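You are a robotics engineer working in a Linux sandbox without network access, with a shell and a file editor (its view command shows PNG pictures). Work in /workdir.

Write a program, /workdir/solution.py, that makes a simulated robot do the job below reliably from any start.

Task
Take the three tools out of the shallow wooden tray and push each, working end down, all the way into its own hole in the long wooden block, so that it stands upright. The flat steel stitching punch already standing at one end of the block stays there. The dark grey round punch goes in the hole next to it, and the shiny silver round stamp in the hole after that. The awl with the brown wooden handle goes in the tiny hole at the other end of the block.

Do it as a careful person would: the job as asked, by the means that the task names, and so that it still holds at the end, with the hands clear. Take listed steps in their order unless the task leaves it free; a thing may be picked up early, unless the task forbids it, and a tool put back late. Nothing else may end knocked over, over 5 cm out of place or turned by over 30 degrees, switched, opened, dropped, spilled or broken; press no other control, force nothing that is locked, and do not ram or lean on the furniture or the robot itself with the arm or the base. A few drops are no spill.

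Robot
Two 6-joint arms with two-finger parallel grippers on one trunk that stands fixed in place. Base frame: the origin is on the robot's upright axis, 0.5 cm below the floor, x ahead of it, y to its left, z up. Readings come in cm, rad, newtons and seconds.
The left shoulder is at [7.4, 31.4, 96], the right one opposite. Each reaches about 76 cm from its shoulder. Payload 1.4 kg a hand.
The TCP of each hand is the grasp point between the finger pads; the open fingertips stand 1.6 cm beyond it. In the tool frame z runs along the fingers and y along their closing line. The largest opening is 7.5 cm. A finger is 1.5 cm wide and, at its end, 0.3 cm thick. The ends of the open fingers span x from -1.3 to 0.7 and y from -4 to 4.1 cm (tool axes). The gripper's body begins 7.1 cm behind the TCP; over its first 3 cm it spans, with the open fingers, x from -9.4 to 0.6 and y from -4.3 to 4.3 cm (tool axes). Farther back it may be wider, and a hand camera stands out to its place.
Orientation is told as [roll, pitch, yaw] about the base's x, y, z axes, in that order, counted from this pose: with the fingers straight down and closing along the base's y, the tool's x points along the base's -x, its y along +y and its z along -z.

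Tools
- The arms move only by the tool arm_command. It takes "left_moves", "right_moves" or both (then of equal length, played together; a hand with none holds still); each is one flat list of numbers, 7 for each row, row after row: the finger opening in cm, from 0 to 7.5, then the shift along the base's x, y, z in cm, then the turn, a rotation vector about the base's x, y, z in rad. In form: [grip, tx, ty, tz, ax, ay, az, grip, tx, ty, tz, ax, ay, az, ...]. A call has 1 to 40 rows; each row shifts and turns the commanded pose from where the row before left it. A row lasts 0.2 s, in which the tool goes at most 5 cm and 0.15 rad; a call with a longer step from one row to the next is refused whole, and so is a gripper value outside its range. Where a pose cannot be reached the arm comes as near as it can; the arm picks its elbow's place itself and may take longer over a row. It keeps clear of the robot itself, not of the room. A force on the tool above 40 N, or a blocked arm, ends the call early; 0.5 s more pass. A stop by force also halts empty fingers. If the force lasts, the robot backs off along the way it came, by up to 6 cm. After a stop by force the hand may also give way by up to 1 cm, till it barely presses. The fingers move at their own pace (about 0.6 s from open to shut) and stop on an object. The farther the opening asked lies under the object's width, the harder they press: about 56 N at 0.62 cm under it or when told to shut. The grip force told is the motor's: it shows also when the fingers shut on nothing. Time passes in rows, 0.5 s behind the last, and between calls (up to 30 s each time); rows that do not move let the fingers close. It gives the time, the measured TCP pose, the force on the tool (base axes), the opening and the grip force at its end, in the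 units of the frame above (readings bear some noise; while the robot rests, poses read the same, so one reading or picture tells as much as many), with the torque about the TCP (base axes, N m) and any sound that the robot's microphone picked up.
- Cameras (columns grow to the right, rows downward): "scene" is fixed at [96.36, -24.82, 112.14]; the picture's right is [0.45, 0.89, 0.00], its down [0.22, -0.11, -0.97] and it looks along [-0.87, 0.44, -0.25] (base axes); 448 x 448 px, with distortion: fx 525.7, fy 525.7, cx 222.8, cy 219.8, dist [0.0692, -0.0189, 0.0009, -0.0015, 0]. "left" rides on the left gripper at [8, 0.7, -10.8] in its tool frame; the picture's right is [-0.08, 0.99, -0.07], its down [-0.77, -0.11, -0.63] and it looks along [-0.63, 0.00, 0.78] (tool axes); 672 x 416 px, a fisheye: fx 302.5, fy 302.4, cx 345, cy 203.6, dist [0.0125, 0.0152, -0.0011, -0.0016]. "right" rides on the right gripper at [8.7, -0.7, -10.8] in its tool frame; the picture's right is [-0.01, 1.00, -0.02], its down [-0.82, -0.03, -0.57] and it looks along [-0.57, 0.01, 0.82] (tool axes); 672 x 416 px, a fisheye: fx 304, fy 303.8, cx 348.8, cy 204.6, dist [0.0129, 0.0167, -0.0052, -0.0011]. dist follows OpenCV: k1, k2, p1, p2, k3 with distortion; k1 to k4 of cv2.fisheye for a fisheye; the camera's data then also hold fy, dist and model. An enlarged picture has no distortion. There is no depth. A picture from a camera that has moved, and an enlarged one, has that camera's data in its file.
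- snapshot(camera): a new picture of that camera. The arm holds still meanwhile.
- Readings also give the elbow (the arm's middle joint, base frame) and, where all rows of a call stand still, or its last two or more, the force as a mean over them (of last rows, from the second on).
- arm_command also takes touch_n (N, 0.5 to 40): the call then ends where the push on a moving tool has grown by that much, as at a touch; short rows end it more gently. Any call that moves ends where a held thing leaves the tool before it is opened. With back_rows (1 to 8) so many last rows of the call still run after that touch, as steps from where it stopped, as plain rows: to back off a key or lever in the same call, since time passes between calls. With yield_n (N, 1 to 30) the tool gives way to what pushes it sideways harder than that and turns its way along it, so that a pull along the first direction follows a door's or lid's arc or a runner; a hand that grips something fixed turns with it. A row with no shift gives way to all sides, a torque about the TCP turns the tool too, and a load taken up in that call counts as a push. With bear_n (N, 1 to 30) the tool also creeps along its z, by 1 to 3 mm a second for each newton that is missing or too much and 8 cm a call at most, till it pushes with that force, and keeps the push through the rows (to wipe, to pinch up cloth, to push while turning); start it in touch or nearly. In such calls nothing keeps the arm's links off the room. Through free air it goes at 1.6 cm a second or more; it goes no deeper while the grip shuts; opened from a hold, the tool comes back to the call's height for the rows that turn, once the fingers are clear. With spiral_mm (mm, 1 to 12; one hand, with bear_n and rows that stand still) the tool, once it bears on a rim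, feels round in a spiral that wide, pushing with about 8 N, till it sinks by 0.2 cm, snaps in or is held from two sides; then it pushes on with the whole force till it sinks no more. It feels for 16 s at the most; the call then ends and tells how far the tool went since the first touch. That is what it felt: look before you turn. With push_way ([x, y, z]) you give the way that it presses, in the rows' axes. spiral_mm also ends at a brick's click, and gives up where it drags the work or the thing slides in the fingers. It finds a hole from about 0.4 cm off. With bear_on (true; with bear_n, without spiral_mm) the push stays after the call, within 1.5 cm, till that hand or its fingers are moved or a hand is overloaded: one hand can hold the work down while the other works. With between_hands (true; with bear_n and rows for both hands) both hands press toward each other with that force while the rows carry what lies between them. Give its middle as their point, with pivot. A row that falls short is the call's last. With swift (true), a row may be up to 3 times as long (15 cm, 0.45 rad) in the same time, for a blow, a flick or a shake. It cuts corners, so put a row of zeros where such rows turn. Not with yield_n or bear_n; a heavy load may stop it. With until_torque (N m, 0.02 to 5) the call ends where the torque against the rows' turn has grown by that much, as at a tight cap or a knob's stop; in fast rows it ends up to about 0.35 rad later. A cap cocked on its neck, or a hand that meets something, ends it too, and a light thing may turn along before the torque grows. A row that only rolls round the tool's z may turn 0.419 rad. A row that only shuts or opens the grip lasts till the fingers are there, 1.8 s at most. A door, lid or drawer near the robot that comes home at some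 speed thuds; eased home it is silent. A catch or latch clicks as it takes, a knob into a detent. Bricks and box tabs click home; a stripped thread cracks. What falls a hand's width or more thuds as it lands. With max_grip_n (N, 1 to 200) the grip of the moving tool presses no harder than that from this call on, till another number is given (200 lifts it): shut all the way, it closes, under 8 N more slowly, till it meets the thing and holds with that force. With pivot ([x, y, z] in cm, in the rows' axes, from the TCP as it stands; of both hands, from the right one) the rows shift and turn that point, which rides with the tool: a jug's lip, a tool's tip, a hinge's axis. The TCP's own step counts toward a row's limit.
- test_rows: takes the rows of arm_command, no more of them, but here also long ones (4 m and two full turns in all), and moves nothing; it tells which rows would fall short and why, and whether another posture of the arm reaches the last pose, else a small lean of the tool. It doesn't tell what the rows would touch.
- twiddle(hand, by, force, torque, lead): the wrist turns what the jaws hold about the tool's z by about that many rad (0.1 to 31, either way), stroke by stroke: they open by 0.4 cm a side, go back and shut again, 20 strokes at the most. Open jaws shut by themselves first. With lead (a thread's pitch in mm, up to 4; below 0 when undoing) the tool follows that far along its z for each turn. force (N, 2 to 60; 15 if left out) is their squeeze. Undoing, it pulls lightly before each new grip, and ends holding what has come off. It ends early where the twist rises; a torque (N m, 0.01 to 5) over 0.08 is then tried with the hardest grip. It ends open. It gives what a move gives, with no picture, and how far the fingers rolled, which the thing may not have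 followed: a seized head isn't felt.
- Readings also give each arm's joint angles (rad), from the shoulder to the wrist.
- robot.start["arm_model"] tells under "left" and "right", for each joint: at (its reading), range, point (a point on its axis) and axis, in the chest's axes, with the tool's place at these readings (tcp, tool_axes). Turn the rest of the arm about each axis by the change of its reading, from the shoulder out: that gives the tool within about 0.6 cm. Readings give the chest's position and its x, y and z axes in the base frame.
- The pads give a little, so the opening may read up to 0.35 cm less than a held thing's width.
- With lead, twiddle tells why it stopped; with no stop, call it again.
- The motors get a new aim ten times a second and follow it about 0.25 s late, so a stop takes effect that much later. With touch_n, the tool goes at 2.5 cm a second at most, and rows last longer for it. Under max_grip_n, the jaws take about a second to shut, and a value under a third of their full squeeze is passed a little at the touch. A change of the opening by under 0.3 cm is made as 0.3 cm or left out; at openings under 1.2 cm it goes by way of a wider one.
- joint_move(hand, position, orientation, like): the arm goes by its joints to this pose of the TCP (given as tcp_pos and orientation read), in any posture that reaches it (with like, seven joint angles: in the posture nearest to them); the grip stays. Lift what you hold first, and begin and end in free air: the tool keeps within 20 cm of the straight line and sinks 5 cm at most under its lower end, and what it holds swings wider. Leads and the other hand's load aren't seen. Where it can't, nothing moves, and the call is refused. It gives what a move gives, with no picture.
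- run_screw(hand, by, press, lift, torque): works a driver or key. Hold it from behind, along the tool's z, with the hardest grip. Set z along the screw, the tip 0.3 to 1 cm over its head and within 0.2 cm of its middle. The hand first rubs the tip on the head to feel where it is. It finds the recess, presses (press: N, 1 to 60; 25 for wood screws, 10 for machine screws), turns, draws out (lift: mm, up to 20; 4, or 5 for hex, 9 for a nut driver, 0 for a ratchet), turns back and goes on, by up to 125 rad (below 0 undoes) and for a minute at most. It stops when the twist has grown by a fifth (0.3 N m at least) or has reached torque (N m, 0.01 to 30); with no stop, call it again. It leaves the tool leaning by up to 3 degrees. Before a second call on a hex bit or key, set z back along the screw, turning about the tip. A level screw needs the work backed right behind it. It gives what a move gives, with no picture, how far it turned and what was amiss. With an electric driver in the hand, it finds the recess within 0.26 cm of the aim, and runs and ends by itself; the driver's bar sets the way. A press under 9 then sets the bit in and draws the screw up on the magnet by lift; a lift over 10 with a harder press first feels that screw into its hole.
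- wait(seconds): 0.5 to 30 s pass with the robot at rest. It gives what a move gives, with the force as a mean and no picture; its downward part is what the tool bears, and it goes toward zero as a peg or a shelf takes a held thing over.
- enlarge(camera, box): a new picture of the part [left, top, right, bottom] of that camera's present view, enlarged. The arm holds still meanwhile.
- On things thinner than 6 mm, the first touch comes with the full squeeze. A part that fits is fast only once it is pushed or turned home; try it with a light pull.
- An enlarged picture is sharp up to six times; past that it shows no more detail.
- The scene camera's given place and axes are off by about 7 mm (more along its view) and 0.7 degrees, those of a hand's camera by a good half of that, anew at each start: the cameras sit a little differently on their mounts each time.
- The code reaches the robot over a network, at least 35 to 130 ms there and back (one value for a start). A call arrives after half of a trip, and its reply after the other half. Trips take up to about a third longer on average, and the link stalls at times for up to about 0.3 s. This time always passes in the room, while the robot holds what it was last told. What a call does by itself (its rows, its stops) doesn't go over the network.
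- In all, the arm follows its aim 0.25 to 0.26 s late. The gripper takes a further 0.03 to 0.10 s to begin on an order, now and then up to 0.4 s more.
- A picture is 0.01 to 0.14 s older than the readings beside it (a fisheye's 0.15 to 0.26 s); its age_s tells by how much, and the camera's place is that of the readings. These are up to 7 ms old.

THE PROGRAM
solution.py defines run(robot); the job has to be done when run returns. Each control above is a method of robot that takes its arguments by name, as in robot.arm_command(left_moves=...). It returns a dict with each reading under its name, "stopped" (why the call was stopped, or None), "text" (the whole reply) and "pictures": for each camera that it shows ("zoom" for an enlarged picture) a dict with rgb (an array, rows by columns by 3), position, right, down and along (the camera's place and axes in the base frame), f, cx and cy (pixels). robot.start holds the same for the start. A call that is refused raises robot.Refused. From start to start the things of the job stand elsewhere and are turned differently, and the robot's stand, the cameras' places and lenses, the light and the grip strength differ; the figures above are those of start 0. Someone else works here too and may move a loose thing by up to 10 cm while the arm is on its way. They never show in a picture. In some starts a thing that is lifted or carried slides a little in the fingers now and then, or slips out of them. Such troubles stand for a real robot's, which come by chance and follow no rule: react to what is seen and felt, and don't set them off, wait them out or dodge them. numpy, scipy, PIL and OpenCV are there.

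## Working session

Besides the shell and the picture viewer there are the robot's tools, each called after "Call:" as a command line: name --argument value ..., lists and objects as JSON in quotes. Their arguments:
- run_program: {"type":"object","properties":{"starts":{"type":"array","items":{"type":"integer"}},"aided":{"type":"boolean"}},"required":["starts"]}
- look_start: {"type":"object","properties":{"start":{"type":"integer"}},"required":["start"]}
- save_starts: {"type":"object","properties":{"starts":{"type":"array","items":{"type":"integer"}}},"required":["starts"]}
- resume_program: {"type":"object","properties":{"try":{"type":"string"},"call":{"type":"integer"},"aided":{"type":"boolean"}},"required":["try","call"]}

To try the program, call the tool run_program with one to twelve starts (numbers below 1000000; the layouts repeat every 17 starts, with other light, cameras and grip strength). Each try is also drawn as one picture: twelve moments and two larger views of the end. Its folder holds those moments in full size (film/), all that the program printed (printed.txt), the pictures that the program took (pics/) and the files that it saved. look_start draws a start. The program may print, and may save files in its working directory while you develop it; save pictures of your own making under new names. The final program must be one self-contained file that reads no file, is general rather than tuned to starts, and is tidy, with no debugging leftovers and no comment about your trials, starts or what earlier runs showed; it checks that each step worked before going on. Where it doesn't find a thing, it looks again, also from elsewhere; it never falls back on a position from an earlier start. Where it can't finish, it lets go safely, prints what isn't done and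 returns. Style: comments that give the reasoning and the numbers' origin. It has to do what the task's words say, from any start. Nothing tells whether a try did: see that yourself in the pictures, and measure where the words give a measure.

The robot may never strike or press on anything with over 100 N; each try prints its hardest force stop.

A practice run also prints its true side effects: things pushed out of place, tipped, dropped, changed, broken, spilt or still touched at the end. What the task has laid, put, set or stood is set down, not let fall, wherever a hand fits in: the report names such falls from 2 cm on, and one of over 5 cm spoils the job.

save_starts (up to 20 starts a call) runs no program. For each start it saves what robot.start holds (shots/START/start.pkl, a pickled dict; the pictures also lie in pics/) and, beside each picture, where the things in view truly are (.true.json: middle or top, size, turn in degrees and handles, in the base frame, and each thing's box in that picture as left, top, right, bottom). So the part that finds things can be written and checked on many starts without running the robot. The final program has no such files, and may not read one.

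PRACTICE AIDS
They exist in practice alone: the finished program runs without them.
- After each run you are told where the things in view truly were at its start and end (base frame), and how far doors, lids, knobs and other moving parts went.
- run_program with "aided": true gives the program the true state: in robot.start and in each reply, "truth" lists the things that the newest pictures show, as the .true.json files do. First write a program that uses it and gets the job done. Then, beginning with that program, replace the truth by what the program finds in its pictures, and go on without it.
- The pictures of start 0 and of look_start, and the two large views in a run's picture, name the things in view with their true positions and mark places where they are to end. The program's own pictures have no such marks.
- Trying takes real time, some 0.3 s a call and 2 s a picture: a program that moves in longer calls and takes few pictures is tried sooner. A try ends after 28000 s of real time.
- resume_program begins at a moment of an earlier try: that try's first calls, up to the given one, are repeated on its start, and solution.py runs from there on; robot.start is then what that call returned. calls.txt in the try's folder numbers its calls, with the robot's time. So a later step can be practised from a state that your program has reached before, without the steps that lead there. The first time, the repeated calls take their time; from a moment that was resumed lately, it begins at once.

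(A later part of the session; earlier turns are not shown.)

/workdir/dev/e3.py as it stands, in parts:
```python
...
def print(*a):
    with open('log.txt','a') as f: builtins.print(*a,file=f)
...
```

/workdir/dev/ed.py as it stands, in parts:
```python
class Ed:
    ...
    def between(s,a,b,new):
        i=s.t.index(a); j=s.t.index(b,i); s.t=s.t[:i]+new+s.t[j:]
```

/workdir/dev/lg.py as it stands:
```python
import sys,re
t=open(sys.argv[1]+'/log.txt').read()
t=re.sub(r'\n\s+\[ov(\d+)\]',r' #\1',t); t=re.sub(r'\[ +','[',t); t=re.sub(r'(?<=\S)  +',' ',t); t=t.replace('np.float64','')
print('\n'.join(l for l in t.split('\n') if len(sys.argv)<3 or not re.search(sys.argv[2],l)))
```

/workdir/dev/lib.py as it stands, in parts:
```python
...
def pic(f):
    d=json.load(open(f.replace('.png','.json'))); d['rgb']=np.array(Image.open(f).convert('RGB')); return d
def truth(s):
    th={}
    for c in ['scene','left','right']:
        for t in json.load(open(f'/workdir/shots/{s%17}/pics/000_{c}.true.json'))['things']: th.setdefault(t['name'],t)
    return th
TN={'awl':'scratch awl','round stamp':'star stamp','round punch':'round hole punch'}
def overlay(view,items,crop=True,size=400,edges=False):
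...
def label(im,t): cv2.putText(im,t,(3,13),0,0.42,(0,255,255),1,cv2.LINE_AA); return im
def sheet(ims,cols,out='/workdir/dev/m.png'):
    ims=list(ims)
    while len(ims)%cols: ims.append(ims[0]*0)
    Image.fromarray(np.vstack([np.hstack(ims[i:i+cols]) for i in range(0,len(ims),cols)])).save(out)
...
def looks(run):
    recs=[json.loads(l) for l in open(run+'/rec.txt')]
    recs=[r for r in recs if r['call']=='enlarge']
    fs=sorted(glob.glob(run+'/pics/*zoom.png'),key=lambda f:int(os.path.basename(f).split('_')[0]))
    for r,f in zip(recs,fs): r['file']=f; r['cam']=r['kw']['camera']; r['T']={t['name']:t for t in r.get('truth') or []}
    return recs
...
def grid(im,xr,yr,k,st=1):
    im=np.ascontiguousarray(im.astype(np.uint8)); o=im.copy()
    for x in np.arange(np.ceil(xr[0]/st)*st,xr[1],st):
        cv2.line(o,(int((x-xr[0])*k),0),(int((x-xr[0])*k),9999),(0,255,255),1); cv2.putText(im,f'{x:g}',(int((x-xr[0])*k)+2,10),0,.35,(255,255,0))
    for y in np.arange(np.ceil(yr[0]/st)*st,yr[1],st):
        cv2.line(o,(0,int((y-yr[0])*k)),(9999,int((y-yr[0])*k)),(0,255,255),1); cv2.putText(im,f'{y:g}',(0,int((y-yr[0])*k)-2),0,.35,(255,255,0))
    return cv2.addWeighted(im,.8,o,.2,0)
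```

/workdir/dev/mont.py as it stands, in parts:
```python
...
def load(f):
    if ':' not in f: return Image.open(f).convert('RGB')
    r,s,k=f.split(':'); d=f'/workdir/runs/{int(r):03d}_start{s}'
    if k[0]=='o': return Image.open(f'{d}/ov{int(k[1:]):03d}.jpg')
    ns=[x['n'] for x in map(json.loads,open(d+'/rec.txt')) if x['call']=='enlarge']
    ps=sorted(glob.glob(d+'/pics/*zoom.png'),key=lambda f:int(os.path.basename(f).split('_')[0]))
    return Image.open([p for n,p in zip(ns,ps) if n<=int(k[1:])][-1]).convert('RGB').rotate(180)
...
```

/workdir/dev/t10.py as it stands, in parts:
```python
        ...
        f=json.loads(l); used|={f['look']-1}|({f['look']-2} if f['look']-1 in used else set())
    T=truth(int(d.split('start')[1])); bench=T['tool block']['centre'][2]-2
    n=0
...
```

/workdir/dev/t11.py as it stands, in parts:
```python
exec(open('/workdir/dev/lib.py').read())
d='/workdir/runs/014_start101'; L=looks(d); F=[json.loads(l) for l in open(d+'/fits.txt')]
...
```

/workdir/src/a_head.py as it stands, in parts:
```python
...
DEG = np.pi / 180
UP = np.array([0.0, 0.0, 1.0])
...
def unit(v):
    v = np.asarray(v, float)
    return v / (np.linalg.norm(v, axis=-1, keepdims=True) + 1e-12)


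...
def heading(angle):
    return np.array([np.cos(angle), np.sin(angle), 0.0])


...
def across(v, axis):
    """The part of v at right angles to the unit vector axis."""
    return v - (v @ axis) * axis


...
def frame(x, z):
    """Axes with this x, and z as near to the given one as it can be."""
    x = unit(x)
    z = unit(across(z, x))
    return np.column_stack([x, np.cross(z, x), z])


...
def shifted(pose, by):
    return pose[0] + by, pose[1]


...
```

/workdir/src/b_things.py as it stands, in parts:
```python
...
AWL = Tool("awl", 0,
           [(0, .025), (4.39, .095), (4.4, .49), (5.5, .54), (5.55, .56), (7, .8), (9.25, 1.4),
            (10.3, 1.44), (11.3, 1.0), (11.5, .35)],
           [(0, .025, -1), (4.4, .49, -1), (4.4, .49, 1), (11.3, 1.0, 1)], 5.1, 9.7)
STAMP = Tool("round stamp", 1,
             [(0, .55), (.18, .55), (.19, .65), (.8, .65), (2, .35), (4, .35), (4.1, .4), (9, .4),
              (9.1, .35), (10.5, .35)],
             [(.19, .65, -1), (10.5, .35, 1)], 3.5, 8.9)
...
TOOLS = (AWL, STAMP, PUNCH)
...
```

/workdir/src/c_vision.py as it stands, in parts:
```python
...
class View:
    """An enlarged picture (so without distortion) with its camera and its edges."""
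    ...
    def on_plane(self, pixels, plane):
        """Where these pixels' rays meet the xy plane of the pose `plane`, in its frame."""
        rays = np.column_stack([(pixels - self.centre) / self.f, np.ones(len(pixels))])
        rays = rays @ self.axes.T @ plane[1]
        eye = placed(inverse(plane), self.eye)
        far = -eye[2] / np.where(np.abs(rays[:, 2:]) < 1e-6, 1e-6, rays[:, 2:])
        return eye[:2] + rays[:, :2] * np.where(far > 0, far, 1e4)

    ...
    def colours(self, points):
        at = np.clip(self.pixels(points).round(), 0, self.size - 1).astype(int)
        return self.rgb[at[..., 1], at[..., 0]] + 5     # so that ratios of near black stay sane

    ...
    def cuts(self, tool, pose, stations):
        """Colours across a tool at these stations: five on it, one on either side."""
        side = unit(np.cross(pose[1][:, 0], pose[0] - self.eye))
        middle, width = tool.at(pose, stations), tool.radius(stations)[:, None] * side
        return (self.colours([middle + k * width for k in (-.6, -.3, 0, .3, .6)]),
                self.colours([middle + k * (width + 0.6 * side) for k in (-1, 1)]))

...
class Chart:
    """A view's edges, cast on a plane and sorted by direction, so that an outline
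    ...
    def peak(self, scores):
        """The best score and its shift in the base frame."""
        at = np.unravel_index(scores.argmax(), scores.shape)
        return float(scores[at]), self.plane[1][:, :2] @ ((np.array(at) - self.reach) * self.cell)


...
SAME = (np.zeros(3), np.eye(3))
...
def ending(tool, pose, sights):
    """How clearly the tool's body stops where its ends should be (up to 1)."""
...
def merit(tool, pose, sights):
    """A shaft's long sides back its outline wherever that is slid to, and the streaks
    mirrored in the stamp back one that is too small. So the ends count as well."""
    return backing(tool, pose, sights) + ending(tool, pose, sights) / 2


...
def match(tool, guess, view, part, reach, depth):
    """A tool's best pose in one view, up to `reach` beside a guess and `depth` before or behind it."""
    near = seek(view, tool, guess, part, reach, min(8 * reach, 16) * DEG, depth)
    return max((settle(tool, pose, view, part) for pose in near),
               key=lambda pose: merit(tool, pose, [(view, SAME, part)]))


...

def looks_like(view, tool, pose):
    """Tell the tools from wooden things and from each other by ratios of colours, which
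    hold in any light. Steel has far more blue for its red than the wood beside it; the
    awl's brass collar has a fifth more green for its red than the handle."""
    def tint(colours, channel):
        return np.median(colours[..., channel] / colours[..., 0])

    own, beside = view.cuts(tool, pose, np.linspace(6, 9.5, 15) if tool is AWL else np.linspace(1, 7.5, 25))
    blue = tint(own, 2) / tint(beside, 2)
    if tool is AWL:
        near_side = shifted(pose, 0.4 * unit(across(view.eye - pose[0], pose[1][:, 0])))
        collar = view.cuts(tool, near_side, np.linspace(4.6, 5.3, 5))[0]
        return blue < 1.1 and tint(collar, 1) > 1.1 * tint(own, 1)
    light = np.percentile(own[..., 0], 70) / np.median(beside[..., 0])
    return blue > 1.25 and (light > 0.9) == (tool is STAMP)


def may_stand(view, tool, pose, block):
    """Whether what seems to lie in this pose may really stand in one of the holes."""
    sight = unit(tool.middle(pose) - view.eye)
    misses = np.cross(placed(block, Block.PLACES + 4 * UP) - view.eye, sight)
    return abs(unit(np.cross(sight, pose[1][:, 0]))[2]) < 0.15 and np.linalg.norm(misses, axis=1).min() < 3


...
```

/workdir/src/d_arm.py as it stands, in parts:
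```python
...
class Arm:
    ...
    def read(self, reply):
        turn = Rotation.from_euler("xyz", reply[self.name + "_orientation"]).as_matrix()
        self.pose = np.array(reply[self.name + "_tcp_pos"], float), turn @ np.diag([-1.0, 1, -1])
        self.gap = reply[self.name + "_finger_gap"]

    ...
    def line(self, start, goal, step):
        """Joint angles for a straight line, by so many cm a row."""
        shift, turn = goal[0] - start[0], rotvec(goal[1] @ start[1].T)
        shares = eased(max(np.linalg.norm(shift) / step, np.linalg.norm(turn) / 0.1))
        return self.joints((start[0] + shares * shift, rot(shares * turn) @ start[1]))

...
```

```bash
cd /workdir && cat > dev/t12.py <<'EOF'
# why does find_lying reject?  args: run call tool
exec(open('/workdir/dev/lib.py').read())
d=sys.argv[1]; TOOL={t.name.split()[-1]:t for t in TOOLS}; tool=TOOL[sys.argv[2]]
L={r['n']:r for r in looks(d)}
ims=[]
for n in map(int,sys.argv[3:]):
    r=L[n]; v=View(pic(r['file']))
    T=truth(int(d.split('start')[1])); bench=T['tool block']['centre'][2]-2
    z=bench+0.6+tool.radii.max()
    middle=np.r_[v.on_plane(np.array([v.size/2]),(np.array([0,0,z]),np.eye(3)))[0],z]
    cell=0.08
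    chart, sights = Chart(v, (middle, np.eye(3)), 6, 7.5, cell, False), [(v, SAME, None)]
    scores, poses = [], []
    for angle in np.linspace(0, 2 * np.pi, int(14 / cell), endpoint=False):
        pose = middle - tool.length / 2 * heading(angle), frame(heading(angle), UP)
        score, shift = chart.peak(chart.scores(tool, pose)); scores.append(score); poses.append(shifted(pose, shift))
    peaks = np.flatnonzero((scores >= np.roll(scores, 1)) & (scores >= np.roll(scores, -1)))
    for k,i in enumerate(sorted(peaks, key=lambda i: -scores[i])[:3]):
        pose=match(tool, poses[i], v, None, 0.8, 3)
        tint=lambda c,ch: np.median(c[..., ch] / c[..., 0])
        own, beside = v.cuts(tool, pose, np.linspace(6, 9.5, 15))
        near_side = shifted(pose, 0.4 * unit(across(v.eye - pose[0], pose[1][:, 0])))
        collar = v.cuts(tool, near_side, np.linspace(4.6, 5.3, 5))[0]
        print(n,round(scores[i],2),round(merit(tool,pose,sights),2),tool.middle(pose),'blue',round(tint(own,2)/tint(beside,2),2),'collar',round(tint(collar,1)/tint(own,1),2),np.median(own,(0,1)),np.median(collar,(0,1)),np.median(beside,(0,1)))
        if k==0: ims.append(overlay(v,[(tool,pose,None)],size=500))
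sheet(ims,2)
EOF
python dev/t12.py runs/015_start109 awl 10 14
```

```text
10 0.63 1.17 [42.42  3.88 80.93] blue 0.9 collar 1.06 [113.  75.  63.] [141. 101.  44.] [71.  53.  42.5]
10 0.41 0.7 [44.33  9.31 81.88] blue 1.01 collar 0.98 [98. 76. 54.] [61. 46. 28.] [121.  90.  67.]
10 0.37 0.7 [44.34  9.03 81.59] blue 1.02 collar 0.98 [91. 70. 53.] [58. 43. 27.] [122.5  91.   67.5]
14 0.63 1.11 [42.69  4.2  81.25] blue 0.93 collar 1.09 [108.  73.  61.] [164. 126.  58.] [76.  56.5 44.5]
14 0.38 0.72 [44.41  9.14 81.91] blue 1.0 collar 1.0 [96. 75. 55.] [84. 57. 34.] [117.  87.  65.]
14 0.37 0.71 [44.56 10.25 83.25] blue 1.02 collar 0.98 [98. 75. 57.] [71. 51. 37.] [118.  87.  65.]
```

View /workdir/dev/m.png

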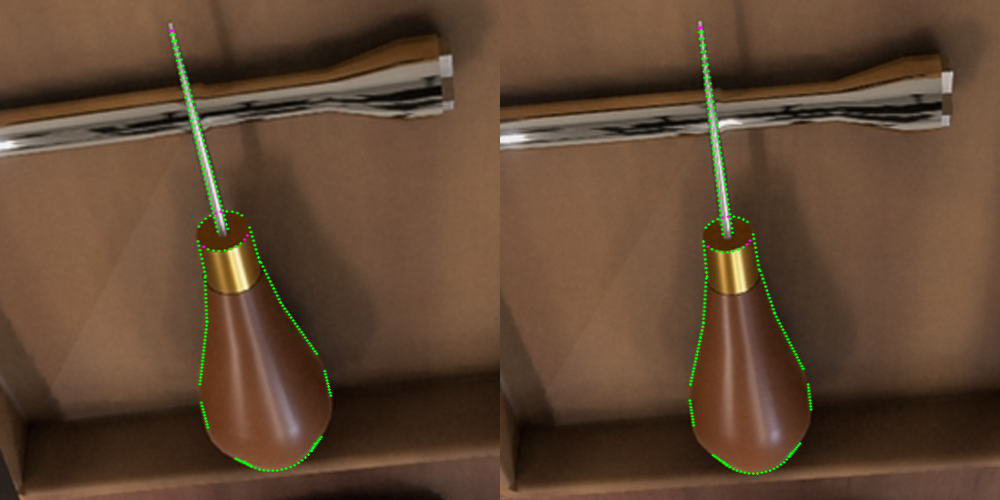

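```bash
cd /workdir && cat > dev/t13.py <<'EOF'
# candidates of find_lying over recorded wide / near views -> dev/cands_<tag>.pkl
exec(open('/workdir/dev/lib.py').read())
out=[]
for d in sorted(sum([glob.glob(f'/workdir/runs/{r}') for r in sys.argv[2:]],[])):
    L=looks(d); used=set()
    for l in open(d+'/fits.txt'):
        f=json.loads(l); used|={f['look']-1}|({f['look']-2} if f['look']-1 in used else set())
    T=truth(int(d.split('start')[1])); bench=T['tool block']['centre'][2]-2
    n=0
    for i,r in enumerate(L):
        if i in used or i<2 or n>=45: continue
        n+=1
        v=View(pic(r['file'])); sights=[(v,SAME,None)]
        for tool in TOOLS:
            z=bench+0.6+tool.radii.max()
            middle=np.r_[v.on_plane(np.array([v.size/2]),(np.array([0,0,z]),np.eye(3)))[0],z]
            dist=np.linalg.norm(middle-v.eye); wide=dist>28
            if dist>60: continue
            reach,cell=(np.array([15,14]),0.11) if wide else (6,0.08)
            chart=Chart(v,(middle,np.eye(3)),reach,7.5,cell,False)
            scores, poses = [], []
            for angle in np.linspace(0, 2 * np.pi, int(14 / cell), endpoint=False):
                pose = middle - tool.length / 2 * heading(angle), frame(heading(angle), UP)
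                score, shift = chart.peak(chart.scores(tool, pose)); scores.append(score); poses.append(shifted(pose, shift))
            peaks = np.flatnonzero((scores >= np.roll(scores, 1)) & (scores >= np.roll(scores, -1)))
            for j in sorted(peaks, key=lambda i: -scores[i])[:6]:
                if scores[j]<=0.25: continue
                pose=match(tool, poses[j], v, None, 0.8, 3); m=merit(tool,pose,sights)
                if m>0.6: out.append(dict(run=d[-3:],n=r['n'],file=r['file'],wide=wide,tool=tool.name,pose=pose,merit=m,end=ending(tool,pose,sights),off=np.linalg.norm(tool.middle(pose)[:2]-T[TN[tool.name]]['centre'][:2]),dz=tool.middle(pose)[2]-z))
pickle.dump(out,open(f'/workdir/dev/cands_{sys.argv[1]}.pkl','wb')); print(len(out))
EOF
export OMP_NUM_THREADS=1 OPENBLAS_NUM_THREADS=1; (timeout 570 python dev/t13.py a '015_*' &  timeout 570 python dev/t13.py b '013_*' '012_*' '014_start103' ; wait)
```

```text
1763
1619
```

```bash
cd /workdir && cat > dev/t14.py <<'EOF'
exec(open('/workdir/dev/lib.py').read())
C=sum([pickle.load(open(f'/workdir/dev/cands_{k}.pkl','rb')) for k in 'ab'],[])
View._find_edges=lambda s:None
cache={}
def V(f):
    if f not in cache: cache.clear(); cache[f]=View(pic(f))
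    return cache[f]
tint=lambda c,ch: np.median(c[..., ch] / c[..., 0])
hue=lambda c: np.median(np.degrees(np.arctan2(np.sqrt(3)*(c[...,1]-c[...,2]),2*c[...,0]-c[...,1]-c[...,2])))
import matplotlib; matplotlib.use('Agg'); import matplotlib.pyplot as plt
fig,ax=plt.subplots(2,3,figsize=(15,9))
TOOL={t.name:t for t in TOOLS}
for c in C:
    v=V(c['file']); tool=TOOL[c['tool']]; pose=c['pose']
    own, beside = v.cuts(tool, pose, np.linspace(6, 9.5, 15) if tool is AWL else np.linspace(1, 7.5, 25))
    c['blue']=tint(own,2)/tint(beside,2)
    c['light']=np.percentile(own[..., 0], 70) / np.median(beside[..., 0])
    if tool is AWL:
        near_side = shifted(pose, 0.4 * unit(across(v.eye - pose[0], pose[1][:, 0])))
        collar = v.cuts(tool, near_side, np.linspace(4.6, 5.3, 5))[0]
        c['col']=tint(collar,1)/tint(own,1); c['hue']=hue(collar)-hue(own)
def sc(a,name,x,y):
    S=[c for c in C if c['tool']==name]
    a.scatter([c[x] for c in S],[c[y] for c in S],c=['g' if c['off']<3 else 'r' for c in S],s=[8 if c['wide'] else 30 for c in S],alpha=.6); a.set_xlabel(x); a.set_ylabel(y); a.set_title(name); a.grid()
sc(ax[0,0],'awl','merit','col'); sc(ax[0,1],'awl','merit','hue'); ax[0,1].set_ylim(-20,50); sc(ax[0,2],'awl','merit','blue')
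sc(ax[1,0],'round stamp','merit','blue'); sc(ax[1,1],'round stamp','merit','light'); sc(ax[1,2],'round punch','merit','light')
plt.tight_layout(); plt.savefig('/workdir/dev/m.png',dpi=80)
pickle.dump(C,open('/workdir/dev/cands.pkl','wb'))
EOF
python dev/t14.py
```

```text
Traceback (most recent call last):
  File "/workdir/dev/t14.py", line 10, in <module>
    import matplotlib; matplotlib.use('Agg'); import matplotlib.pyplot as plt
    ^^^^^^^^^^^^^^^^^
ModuleNotFoundError: No module named 'matplotlib'
```

View /workdir/dev/m.png

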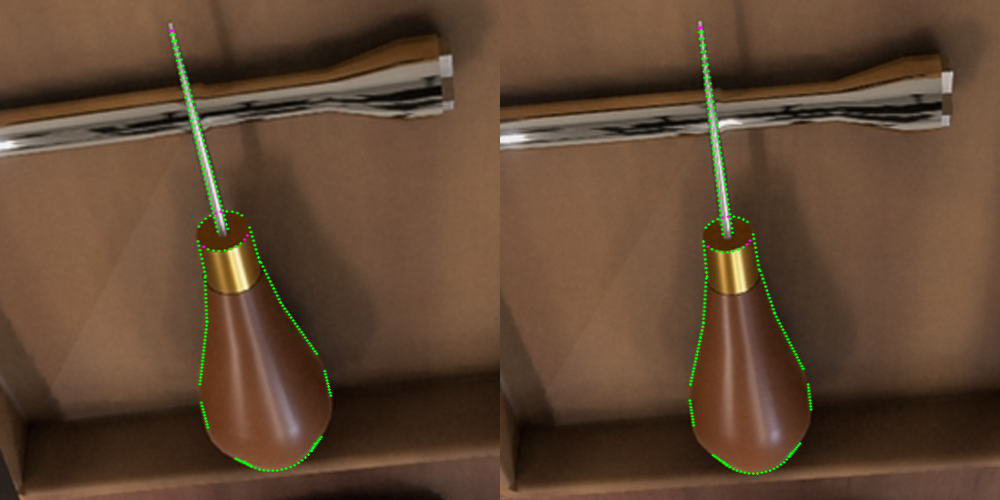

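```bash
cd /workdir && cat >> dev/lib.py <<'EOF'
def scatter(P,xr,yr,title,size=420):
    im=np.full((size,size,3),255,np.uint8); f=lambda x,y:(int((np.clip(x,*xr)-xr[0])/(xr[1]-xr[0])*(size-1)),int((yr[1]-np.clip(y,*yr))/(yr[1]-yr[0])*(size-1)))
    for x in np.linspace(*xr,9)[:-1]: cv2.line(im,f(x,yr[0]),f(x,yr[1]),(220,220,220)); cv2.putText(im,f'{x:.3g}',(f(x,0)[0]+2,size-4),0,.35,(0,0,0))
    for y in np.linspace(*yr,9)[1:-1]: cv2.line(im,f(xr[0],y),f(xr[1],y),(220,220,220)); cv2.putText(im,f'{y:.3g}',(2,f(0,y)[1]-2),0,.35,(0,0,0))
    for x,y,c,r in P: cv2.circle(im,f(x,y),r,c,1,cv2.LINE_AA)
    cv2.putText(im,title,(60,14),0,.5,(0,0,0)); cv2.rectangle(im,(0,0),(size-1,size-1),(0,0,0)); return im
EOF
python - <<'EOF'
s=open('/workdir/dev/t14.py').read()
s=s.replace("import matplotlib; matplotlib.use('Agg'); import matplotlib.pyplot as plt\nfig,ax=plt.subplots(2,3,figsize=(15,9))\n","")
s=s[:s.index('def sc(')]+'''def sc(name,y,yr):
    return scatter([(c['merit'],c[y],(0,160,0) if c['off']<3 else (255,0,0),1 if c['wide'] else 3) for c in C if c['tool']==name],(.6,1.4),yr,name+' '+y)
sheet([sc('awl','col',(.8,1.6)),sc('awl','hue',(-20,60)),sc('awl','blue',(.4,2)),sc('round stamp','blue',(.6,2.2)),sc('round stamp','light',(0,2.4)),sc('round punch','light',(0,2.4))],3)
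pickle.dump(C,open('/workdir/dev/cands.pkl','wb'))
'''
open('/workdir/dev/t14.py','w').write(s)
EOF
python dev/t14.py
```

```text
(no output)
```

View /workdir/dev/m.png

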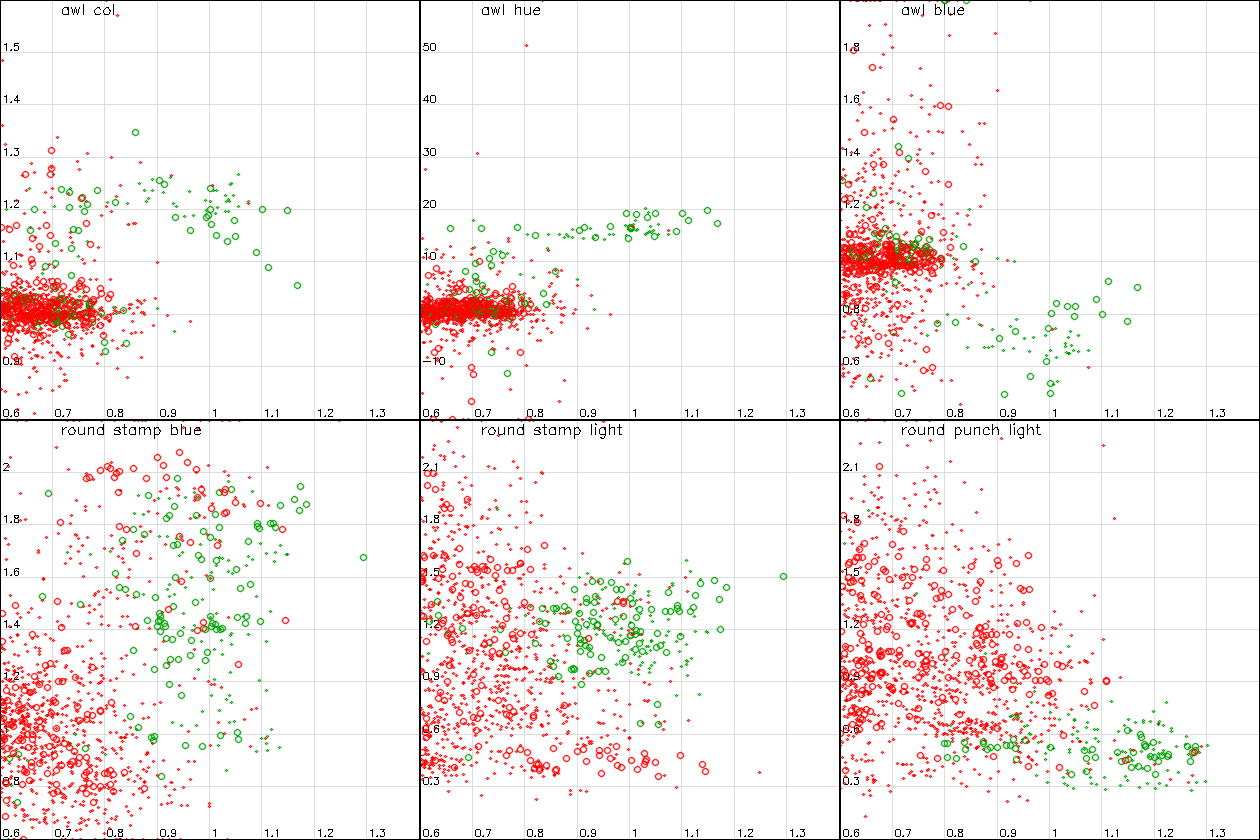

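```bash
cd /workdir && cat > dev/t15.py <<'EOF'
# show candidates by condition
exec(open('/workdir/dev/lib.py').read())
C=pickle.load(open('/workdir/dev/cands.pkl','rb')); TOOL={t.name:t for t in TOOLS}
ims=[]
for cond in sys.argv[2:]:
    S=sorted([c for c in C if eval(cond,{},c)],key=lambda c:-c['merit']); seen={}
    print(len(S)); k=0
    for c in S:
        if seen.get(c['run'],0)>=2 or c['file'] in seen: continue
        seen[c['run']]=seen.get(c['run'],0)+1; seen[c['file']]=1
        v=View(pic(c['file']))
        ims.append(label(overlay(v,[(TOOL[c['tool']],c['pose'],None)],size=250),f"{c['run']} {c['n']} m{c['merit']:.2f} b{c['blue']:.2f} l{c['light']:.2f} e{c['end']:.1f}"))
        k+=1
        if k==int(sys.argv[1]): break
sheet(ims,5)
EOF
python dev/t15.py 5 "tool=='round stamp' and off<3 and blue<1.25" "tool=='round stamp' and off<3 and light<0.9" "tool=='round stamp' and off>3 and light>0.9 and end>0.2 and blue<1.25" "tool=='round punch' and off>3 and light<0.9 and end>0.2"
```

```text
52
7
257
364
```

View /workdir/dev/m.png

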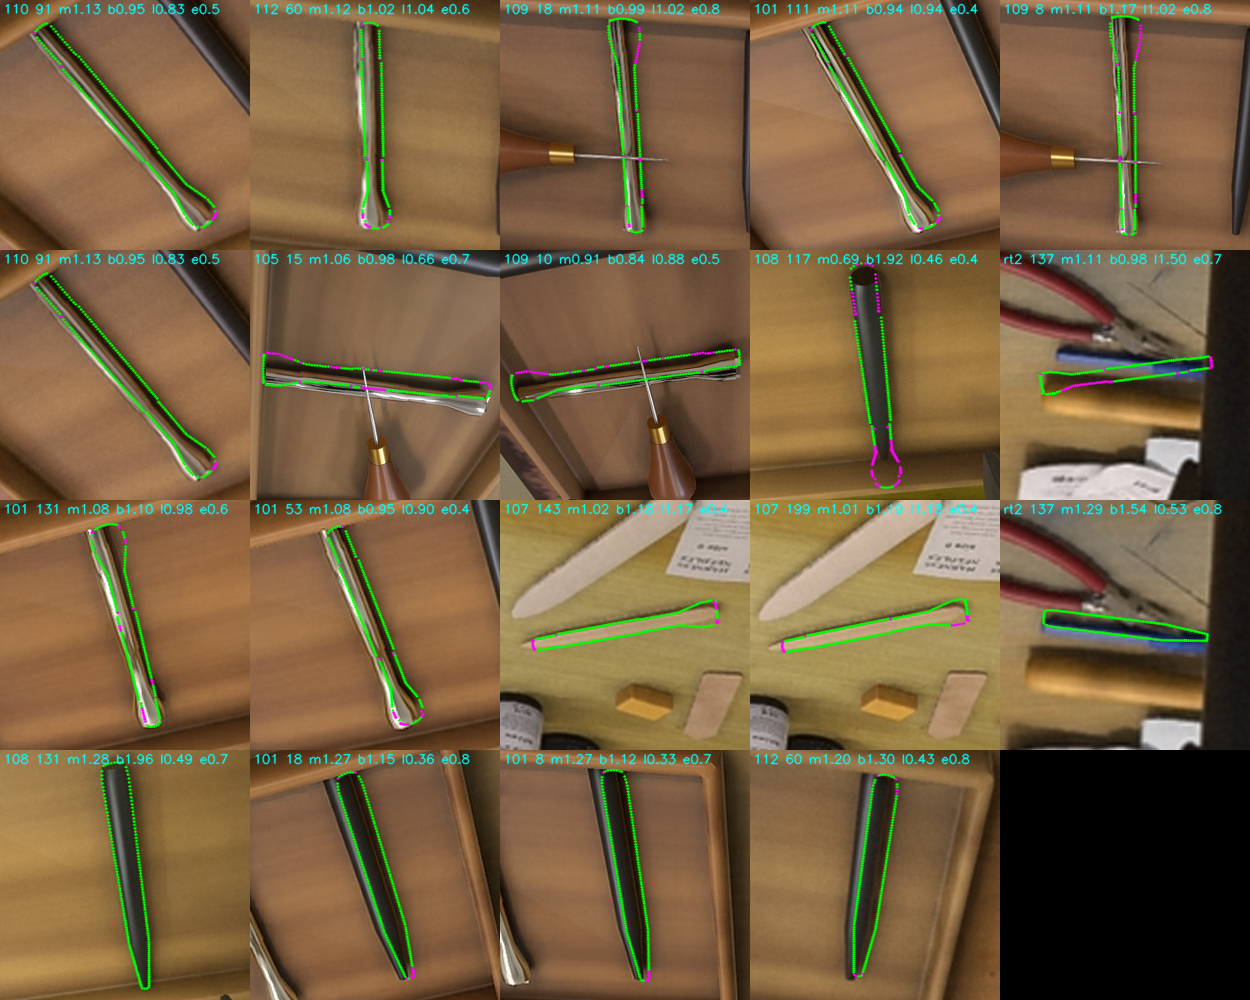

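```bash
cd /workdir && python - <<'EOF'
s=open('/workdir/dev/t14.py').read()
s=s.replace("    if tool is AWL:\n        near","    c['b80']=np.percentile(own[...,2]/own[...,0],85)/tint(beside,2); c['a80']=np.percentile(own[...,2]/own[...,0],85); c['l85']=np.percentile(own[..., 0], 85) / np.percentile(beside[..., 0],60)\n    if tool is AWL:\n        near")
s=s[:s.index('sheet([')]+'''sheet([sc(t,y,r) for t in ('round stamp','round punch') for y,r in (('b80',(.6,3)),('a80',(.2,1.8)),('l85',(0,2.4)))],3)
pickle.dump(C,open('/workdir/dev/cands.pkl','wb'))
'''
s=s.replace("for c in C if c['tool']==name]","for c in C if c['tool']==name and (c['end']>.2 or name=='awl')]")
open('/workdir/dev/t14.py','w').write(s)
EOF
python dev/t14.py
```

```text
(no output)
```

View /workdir/dev/m.png

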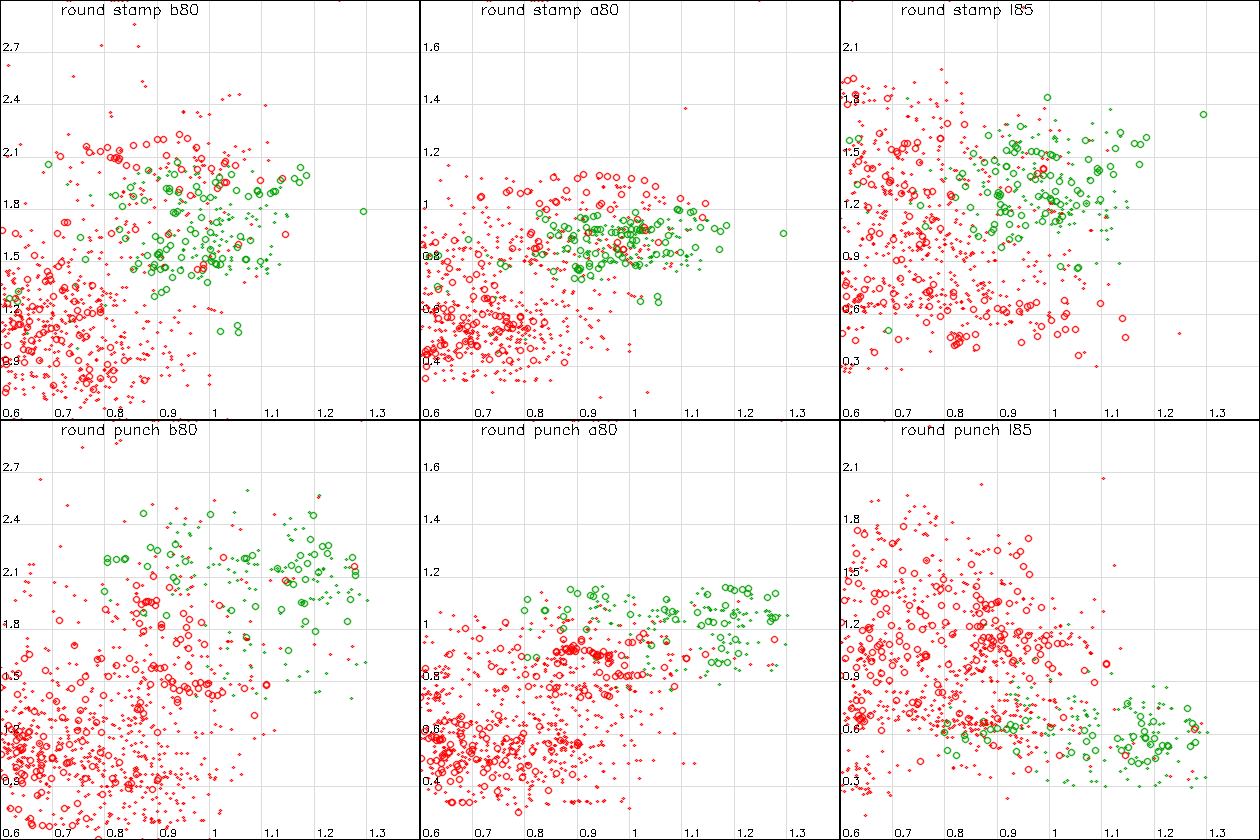

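```bash
cd /workdir && python dev/t15.py 10 "tool=='round stamp' and off>4.5 and l85>0.95 and end>0.2 and b80>1.3 and .68<a80<1.4 and merit>.72" "tool=='round punch' and off>4.5 and l85<0.95 and end>0.2 and b80>1.3 and .68<a80<1.4 and merit>.72" "tool=='awl' and off>4 and hue>10 and hue<28 and blue<1.05 and merit>.66"
```

```text
43
43
3
```

View /workdir/dev/m.png

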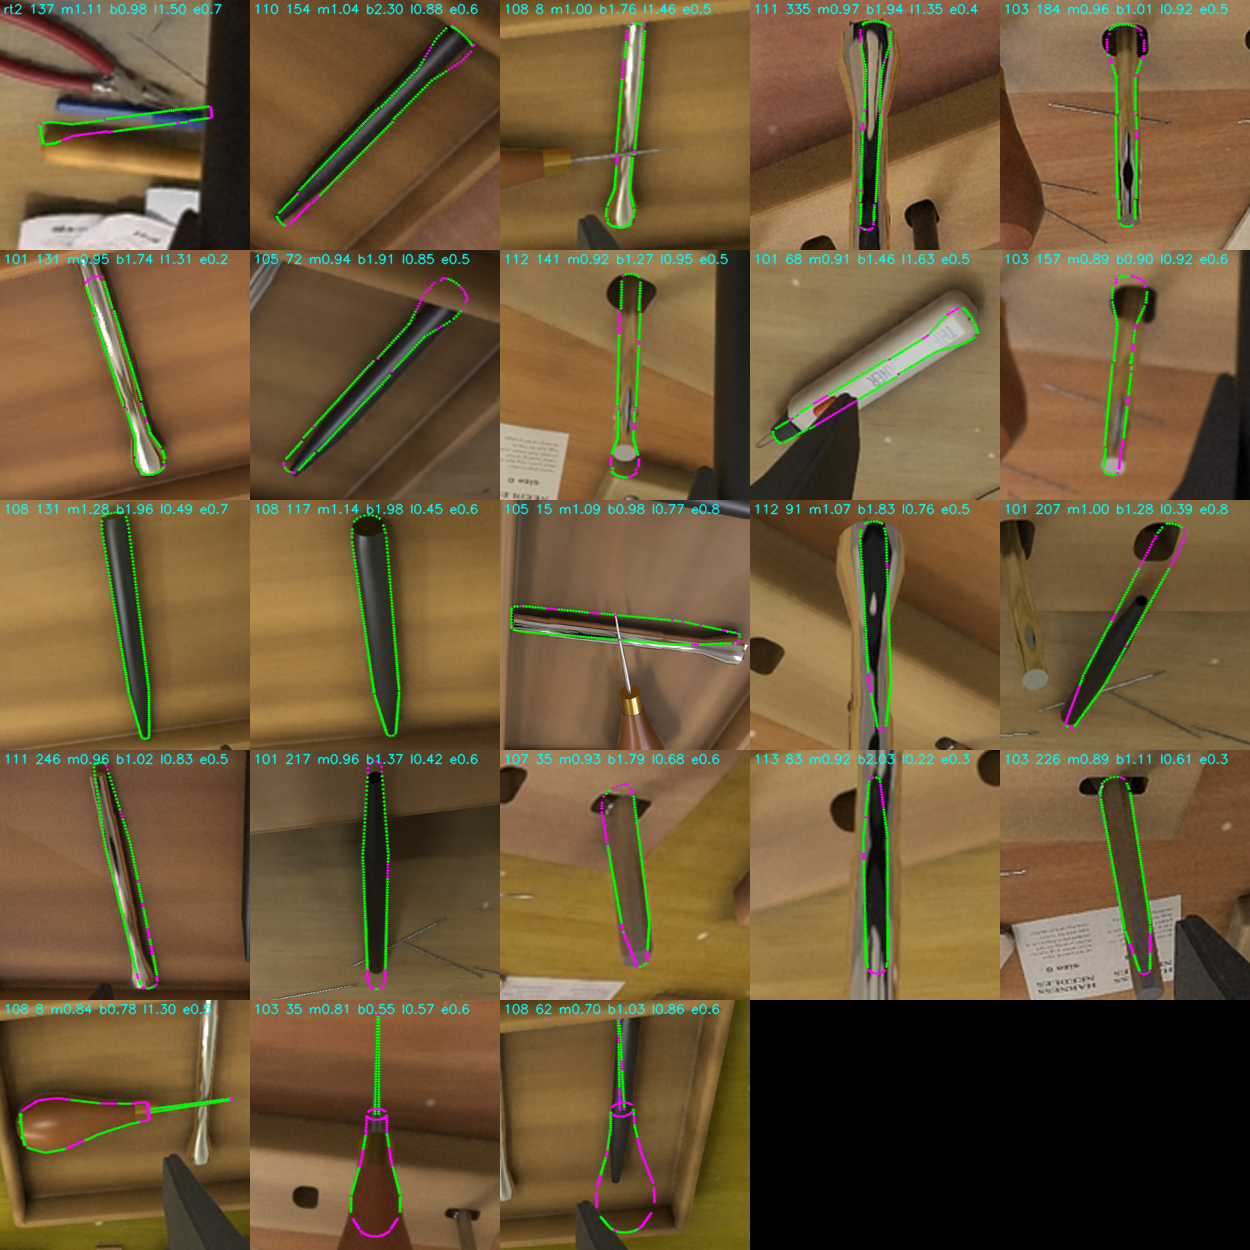

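```bash
cd /workdir && cat dev/ed.py && python - <<'EOF'
exec(open('dev/ed.py').read())
with Ed('c_vision') as e:
    e.between('def looks_like','def may_stand','''def looks_like(view, tool, pose):
    """Tell the tools from other things and from each other by comparing colours, which
    holds in any light. The awl's brass collar is 14 to 20 degrees yellower in hue than
    its handle. Steel is grey, so it has far more blue for its red than the wood beside
    it; much of the stamp is lighter than that wood, and hardly any of the punch."""
    def hue(colours):
        red, green, blue = colours.T
        return np.median(np.arctan2(3 ** 0.5 * (green - blue), 2 * red - green - blue))

    own, beside = view.cuts(tool, pose, np.linspace(6, 9.5, 15) if tool is AWL else np.linspace(1, 7.5, 25))
    blue, wood = own[..., 2] / own[..., 0], np.median(beside[..., 2] / beside[..., 0])
    if tool is AWL:
        near_side = shifted(pose, 0.4 * unit(across(view.eye - pose[0], pose[1][:, 0])))
        collar = view.cuts(tool, near_side, np.linspace(4.6, 5.3, 5))[0]
        return np.median(blue) < 1.05 * wood and 9 * DEG < hue(collar) - hue(own) < 30 * DEG
    light = np.mean(own[..., 0] > 0.9 * np.median(beside[..., 0]))
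    return 1.27 * wood < np.percentile(blue, 85) < 1.35 and (light > 0.3 if tool is STAMP else light < 0.2)


''')
EOF
python dev/lg.py runs/015_start101 'travel|lying' | sed -n 1,32p; python dev/mont.py 3 420 015:101:o06 015:101:o07 015:101:o08 015:111:o04 015:111:o07 015:111:o08
```

```text
class Ed:
    def __init__(s,name): s.p=f'/workdir/src/{name}.py'; s.t=open(s.p).read()
    def __enter__(s): return s
    def __exit__(s,k,*a):
        if not k: open(s.p,'w').write(s.t)
    def sub(s,old,new):
        assert s.t.count(old)==1,(s.t.count(old),old); s.t=s.t.replace(old,new)
    def between(s,a,b,new):
        i=s.t.index(a); j=s.t.index(b,i); s.t=s.t[:i]+new+s.t[j:]
calibrate 0.68 [-0.12 0.64 -0.5 ]
calibrate 0.83 [0.24 0.25 -0.21]
===== awl 4.4
block? [48. -13. 80.] 0.99 [47.58 -23.23 83.49] [-0.04 -0.07 1. ]
  grasp left 5.1 (-1, -10) 0 0.53
  grasp left 5.1 (1, 25) 0 0.82
  posts [(4.5), (-2.5)] [(-0.1), (-2.9)]
measure [(0.73), (0.19)] [44.84 -3.75 81.06] [-0.49 0.45 -1.62] [0.97 -0.26 -0.05] [3.69 6.3 9.14] #001 #002
TROUBLE 16 27.6 the awl is not where it was expected
  grasp left 5.1 (1, 25) 0 0.81
  grasp left 5.1 (1, 25) 0 0.9
  posts [(-3.5), (3.5)] [2.5, 2.5]
measure [(0.91), (0.34)] [44.35 -5.16 82. ] [-0.19 0.14 1.13] [0.64 -0.76 0.13] [-0.36 -5.21 -0.93] #003 #004
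  grasp left 5.1 (1, 25) 0 0.87
glance 0.86 [0.36 -0.33 -0.18] [0.02 -0.01 0.06] #005
down [0.04 -0.05 0.08] [-8.7, 8.6, 0.1]
  take left 1.25 [-1.7, 2.7, 0.7] [2.9, -0.2, 1.8]
  handover [41.31 0.92 91.99] [0.61 -0.61 0.5 ] 0.32 1.14 6 [-0.68 0.33 1.74 0.24 -0.08 0.07] [0.22 0.8 1.1 0.98 1.13 -0.04]
  posts [(8.5), (1.5)] [(0.8), (1.7)]
measure [(0.79)] [45.61 -0.31 94.64] [-1.5 0.23 1.5 ] [0.57 -0.69 0.44] [-2.75 -4.89 1.9 ] #006 #007
glance 0.68 [0.43 0.07 0.61] [-0.54 0.01 0.38] #008
  take right 2.55 [4.4, -2.8, -0.1] [-6.0, -1.1, -0.5]
block? [46.86 -24.46 79.86] 0.6 [48.29 -24.73 84.24] [-0.04 -0.02 1. ]
block? [46.86 -11.46 79.86] 0.99 [47.46 -23.19 83.32] [-0.03 -0.07 1. ]
  insertion right 0.3 0.0 9.74
   !! 48 stopped in row 4 (right hand): the held thing left the tool; the commanded pose is now the measured one ['heard: thud, thud, thud, thud', 'stopped in row 4 (right hand): the held thing left the tool; the commanded pose is now the measured one']
TROUBLE 48 101.3 the awl has slipped out of the fingers
   !! 49 None ['heard: thud']
  grasp right 9.7 (1, 25) 0 1.14
TROUBLE 66 137.3 the awl is no longer where it was seen
  grasp right 9.7 (1, 25) 0 0.91
TROUBLE 76 153.3 the awl is no longer where it was seen
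```

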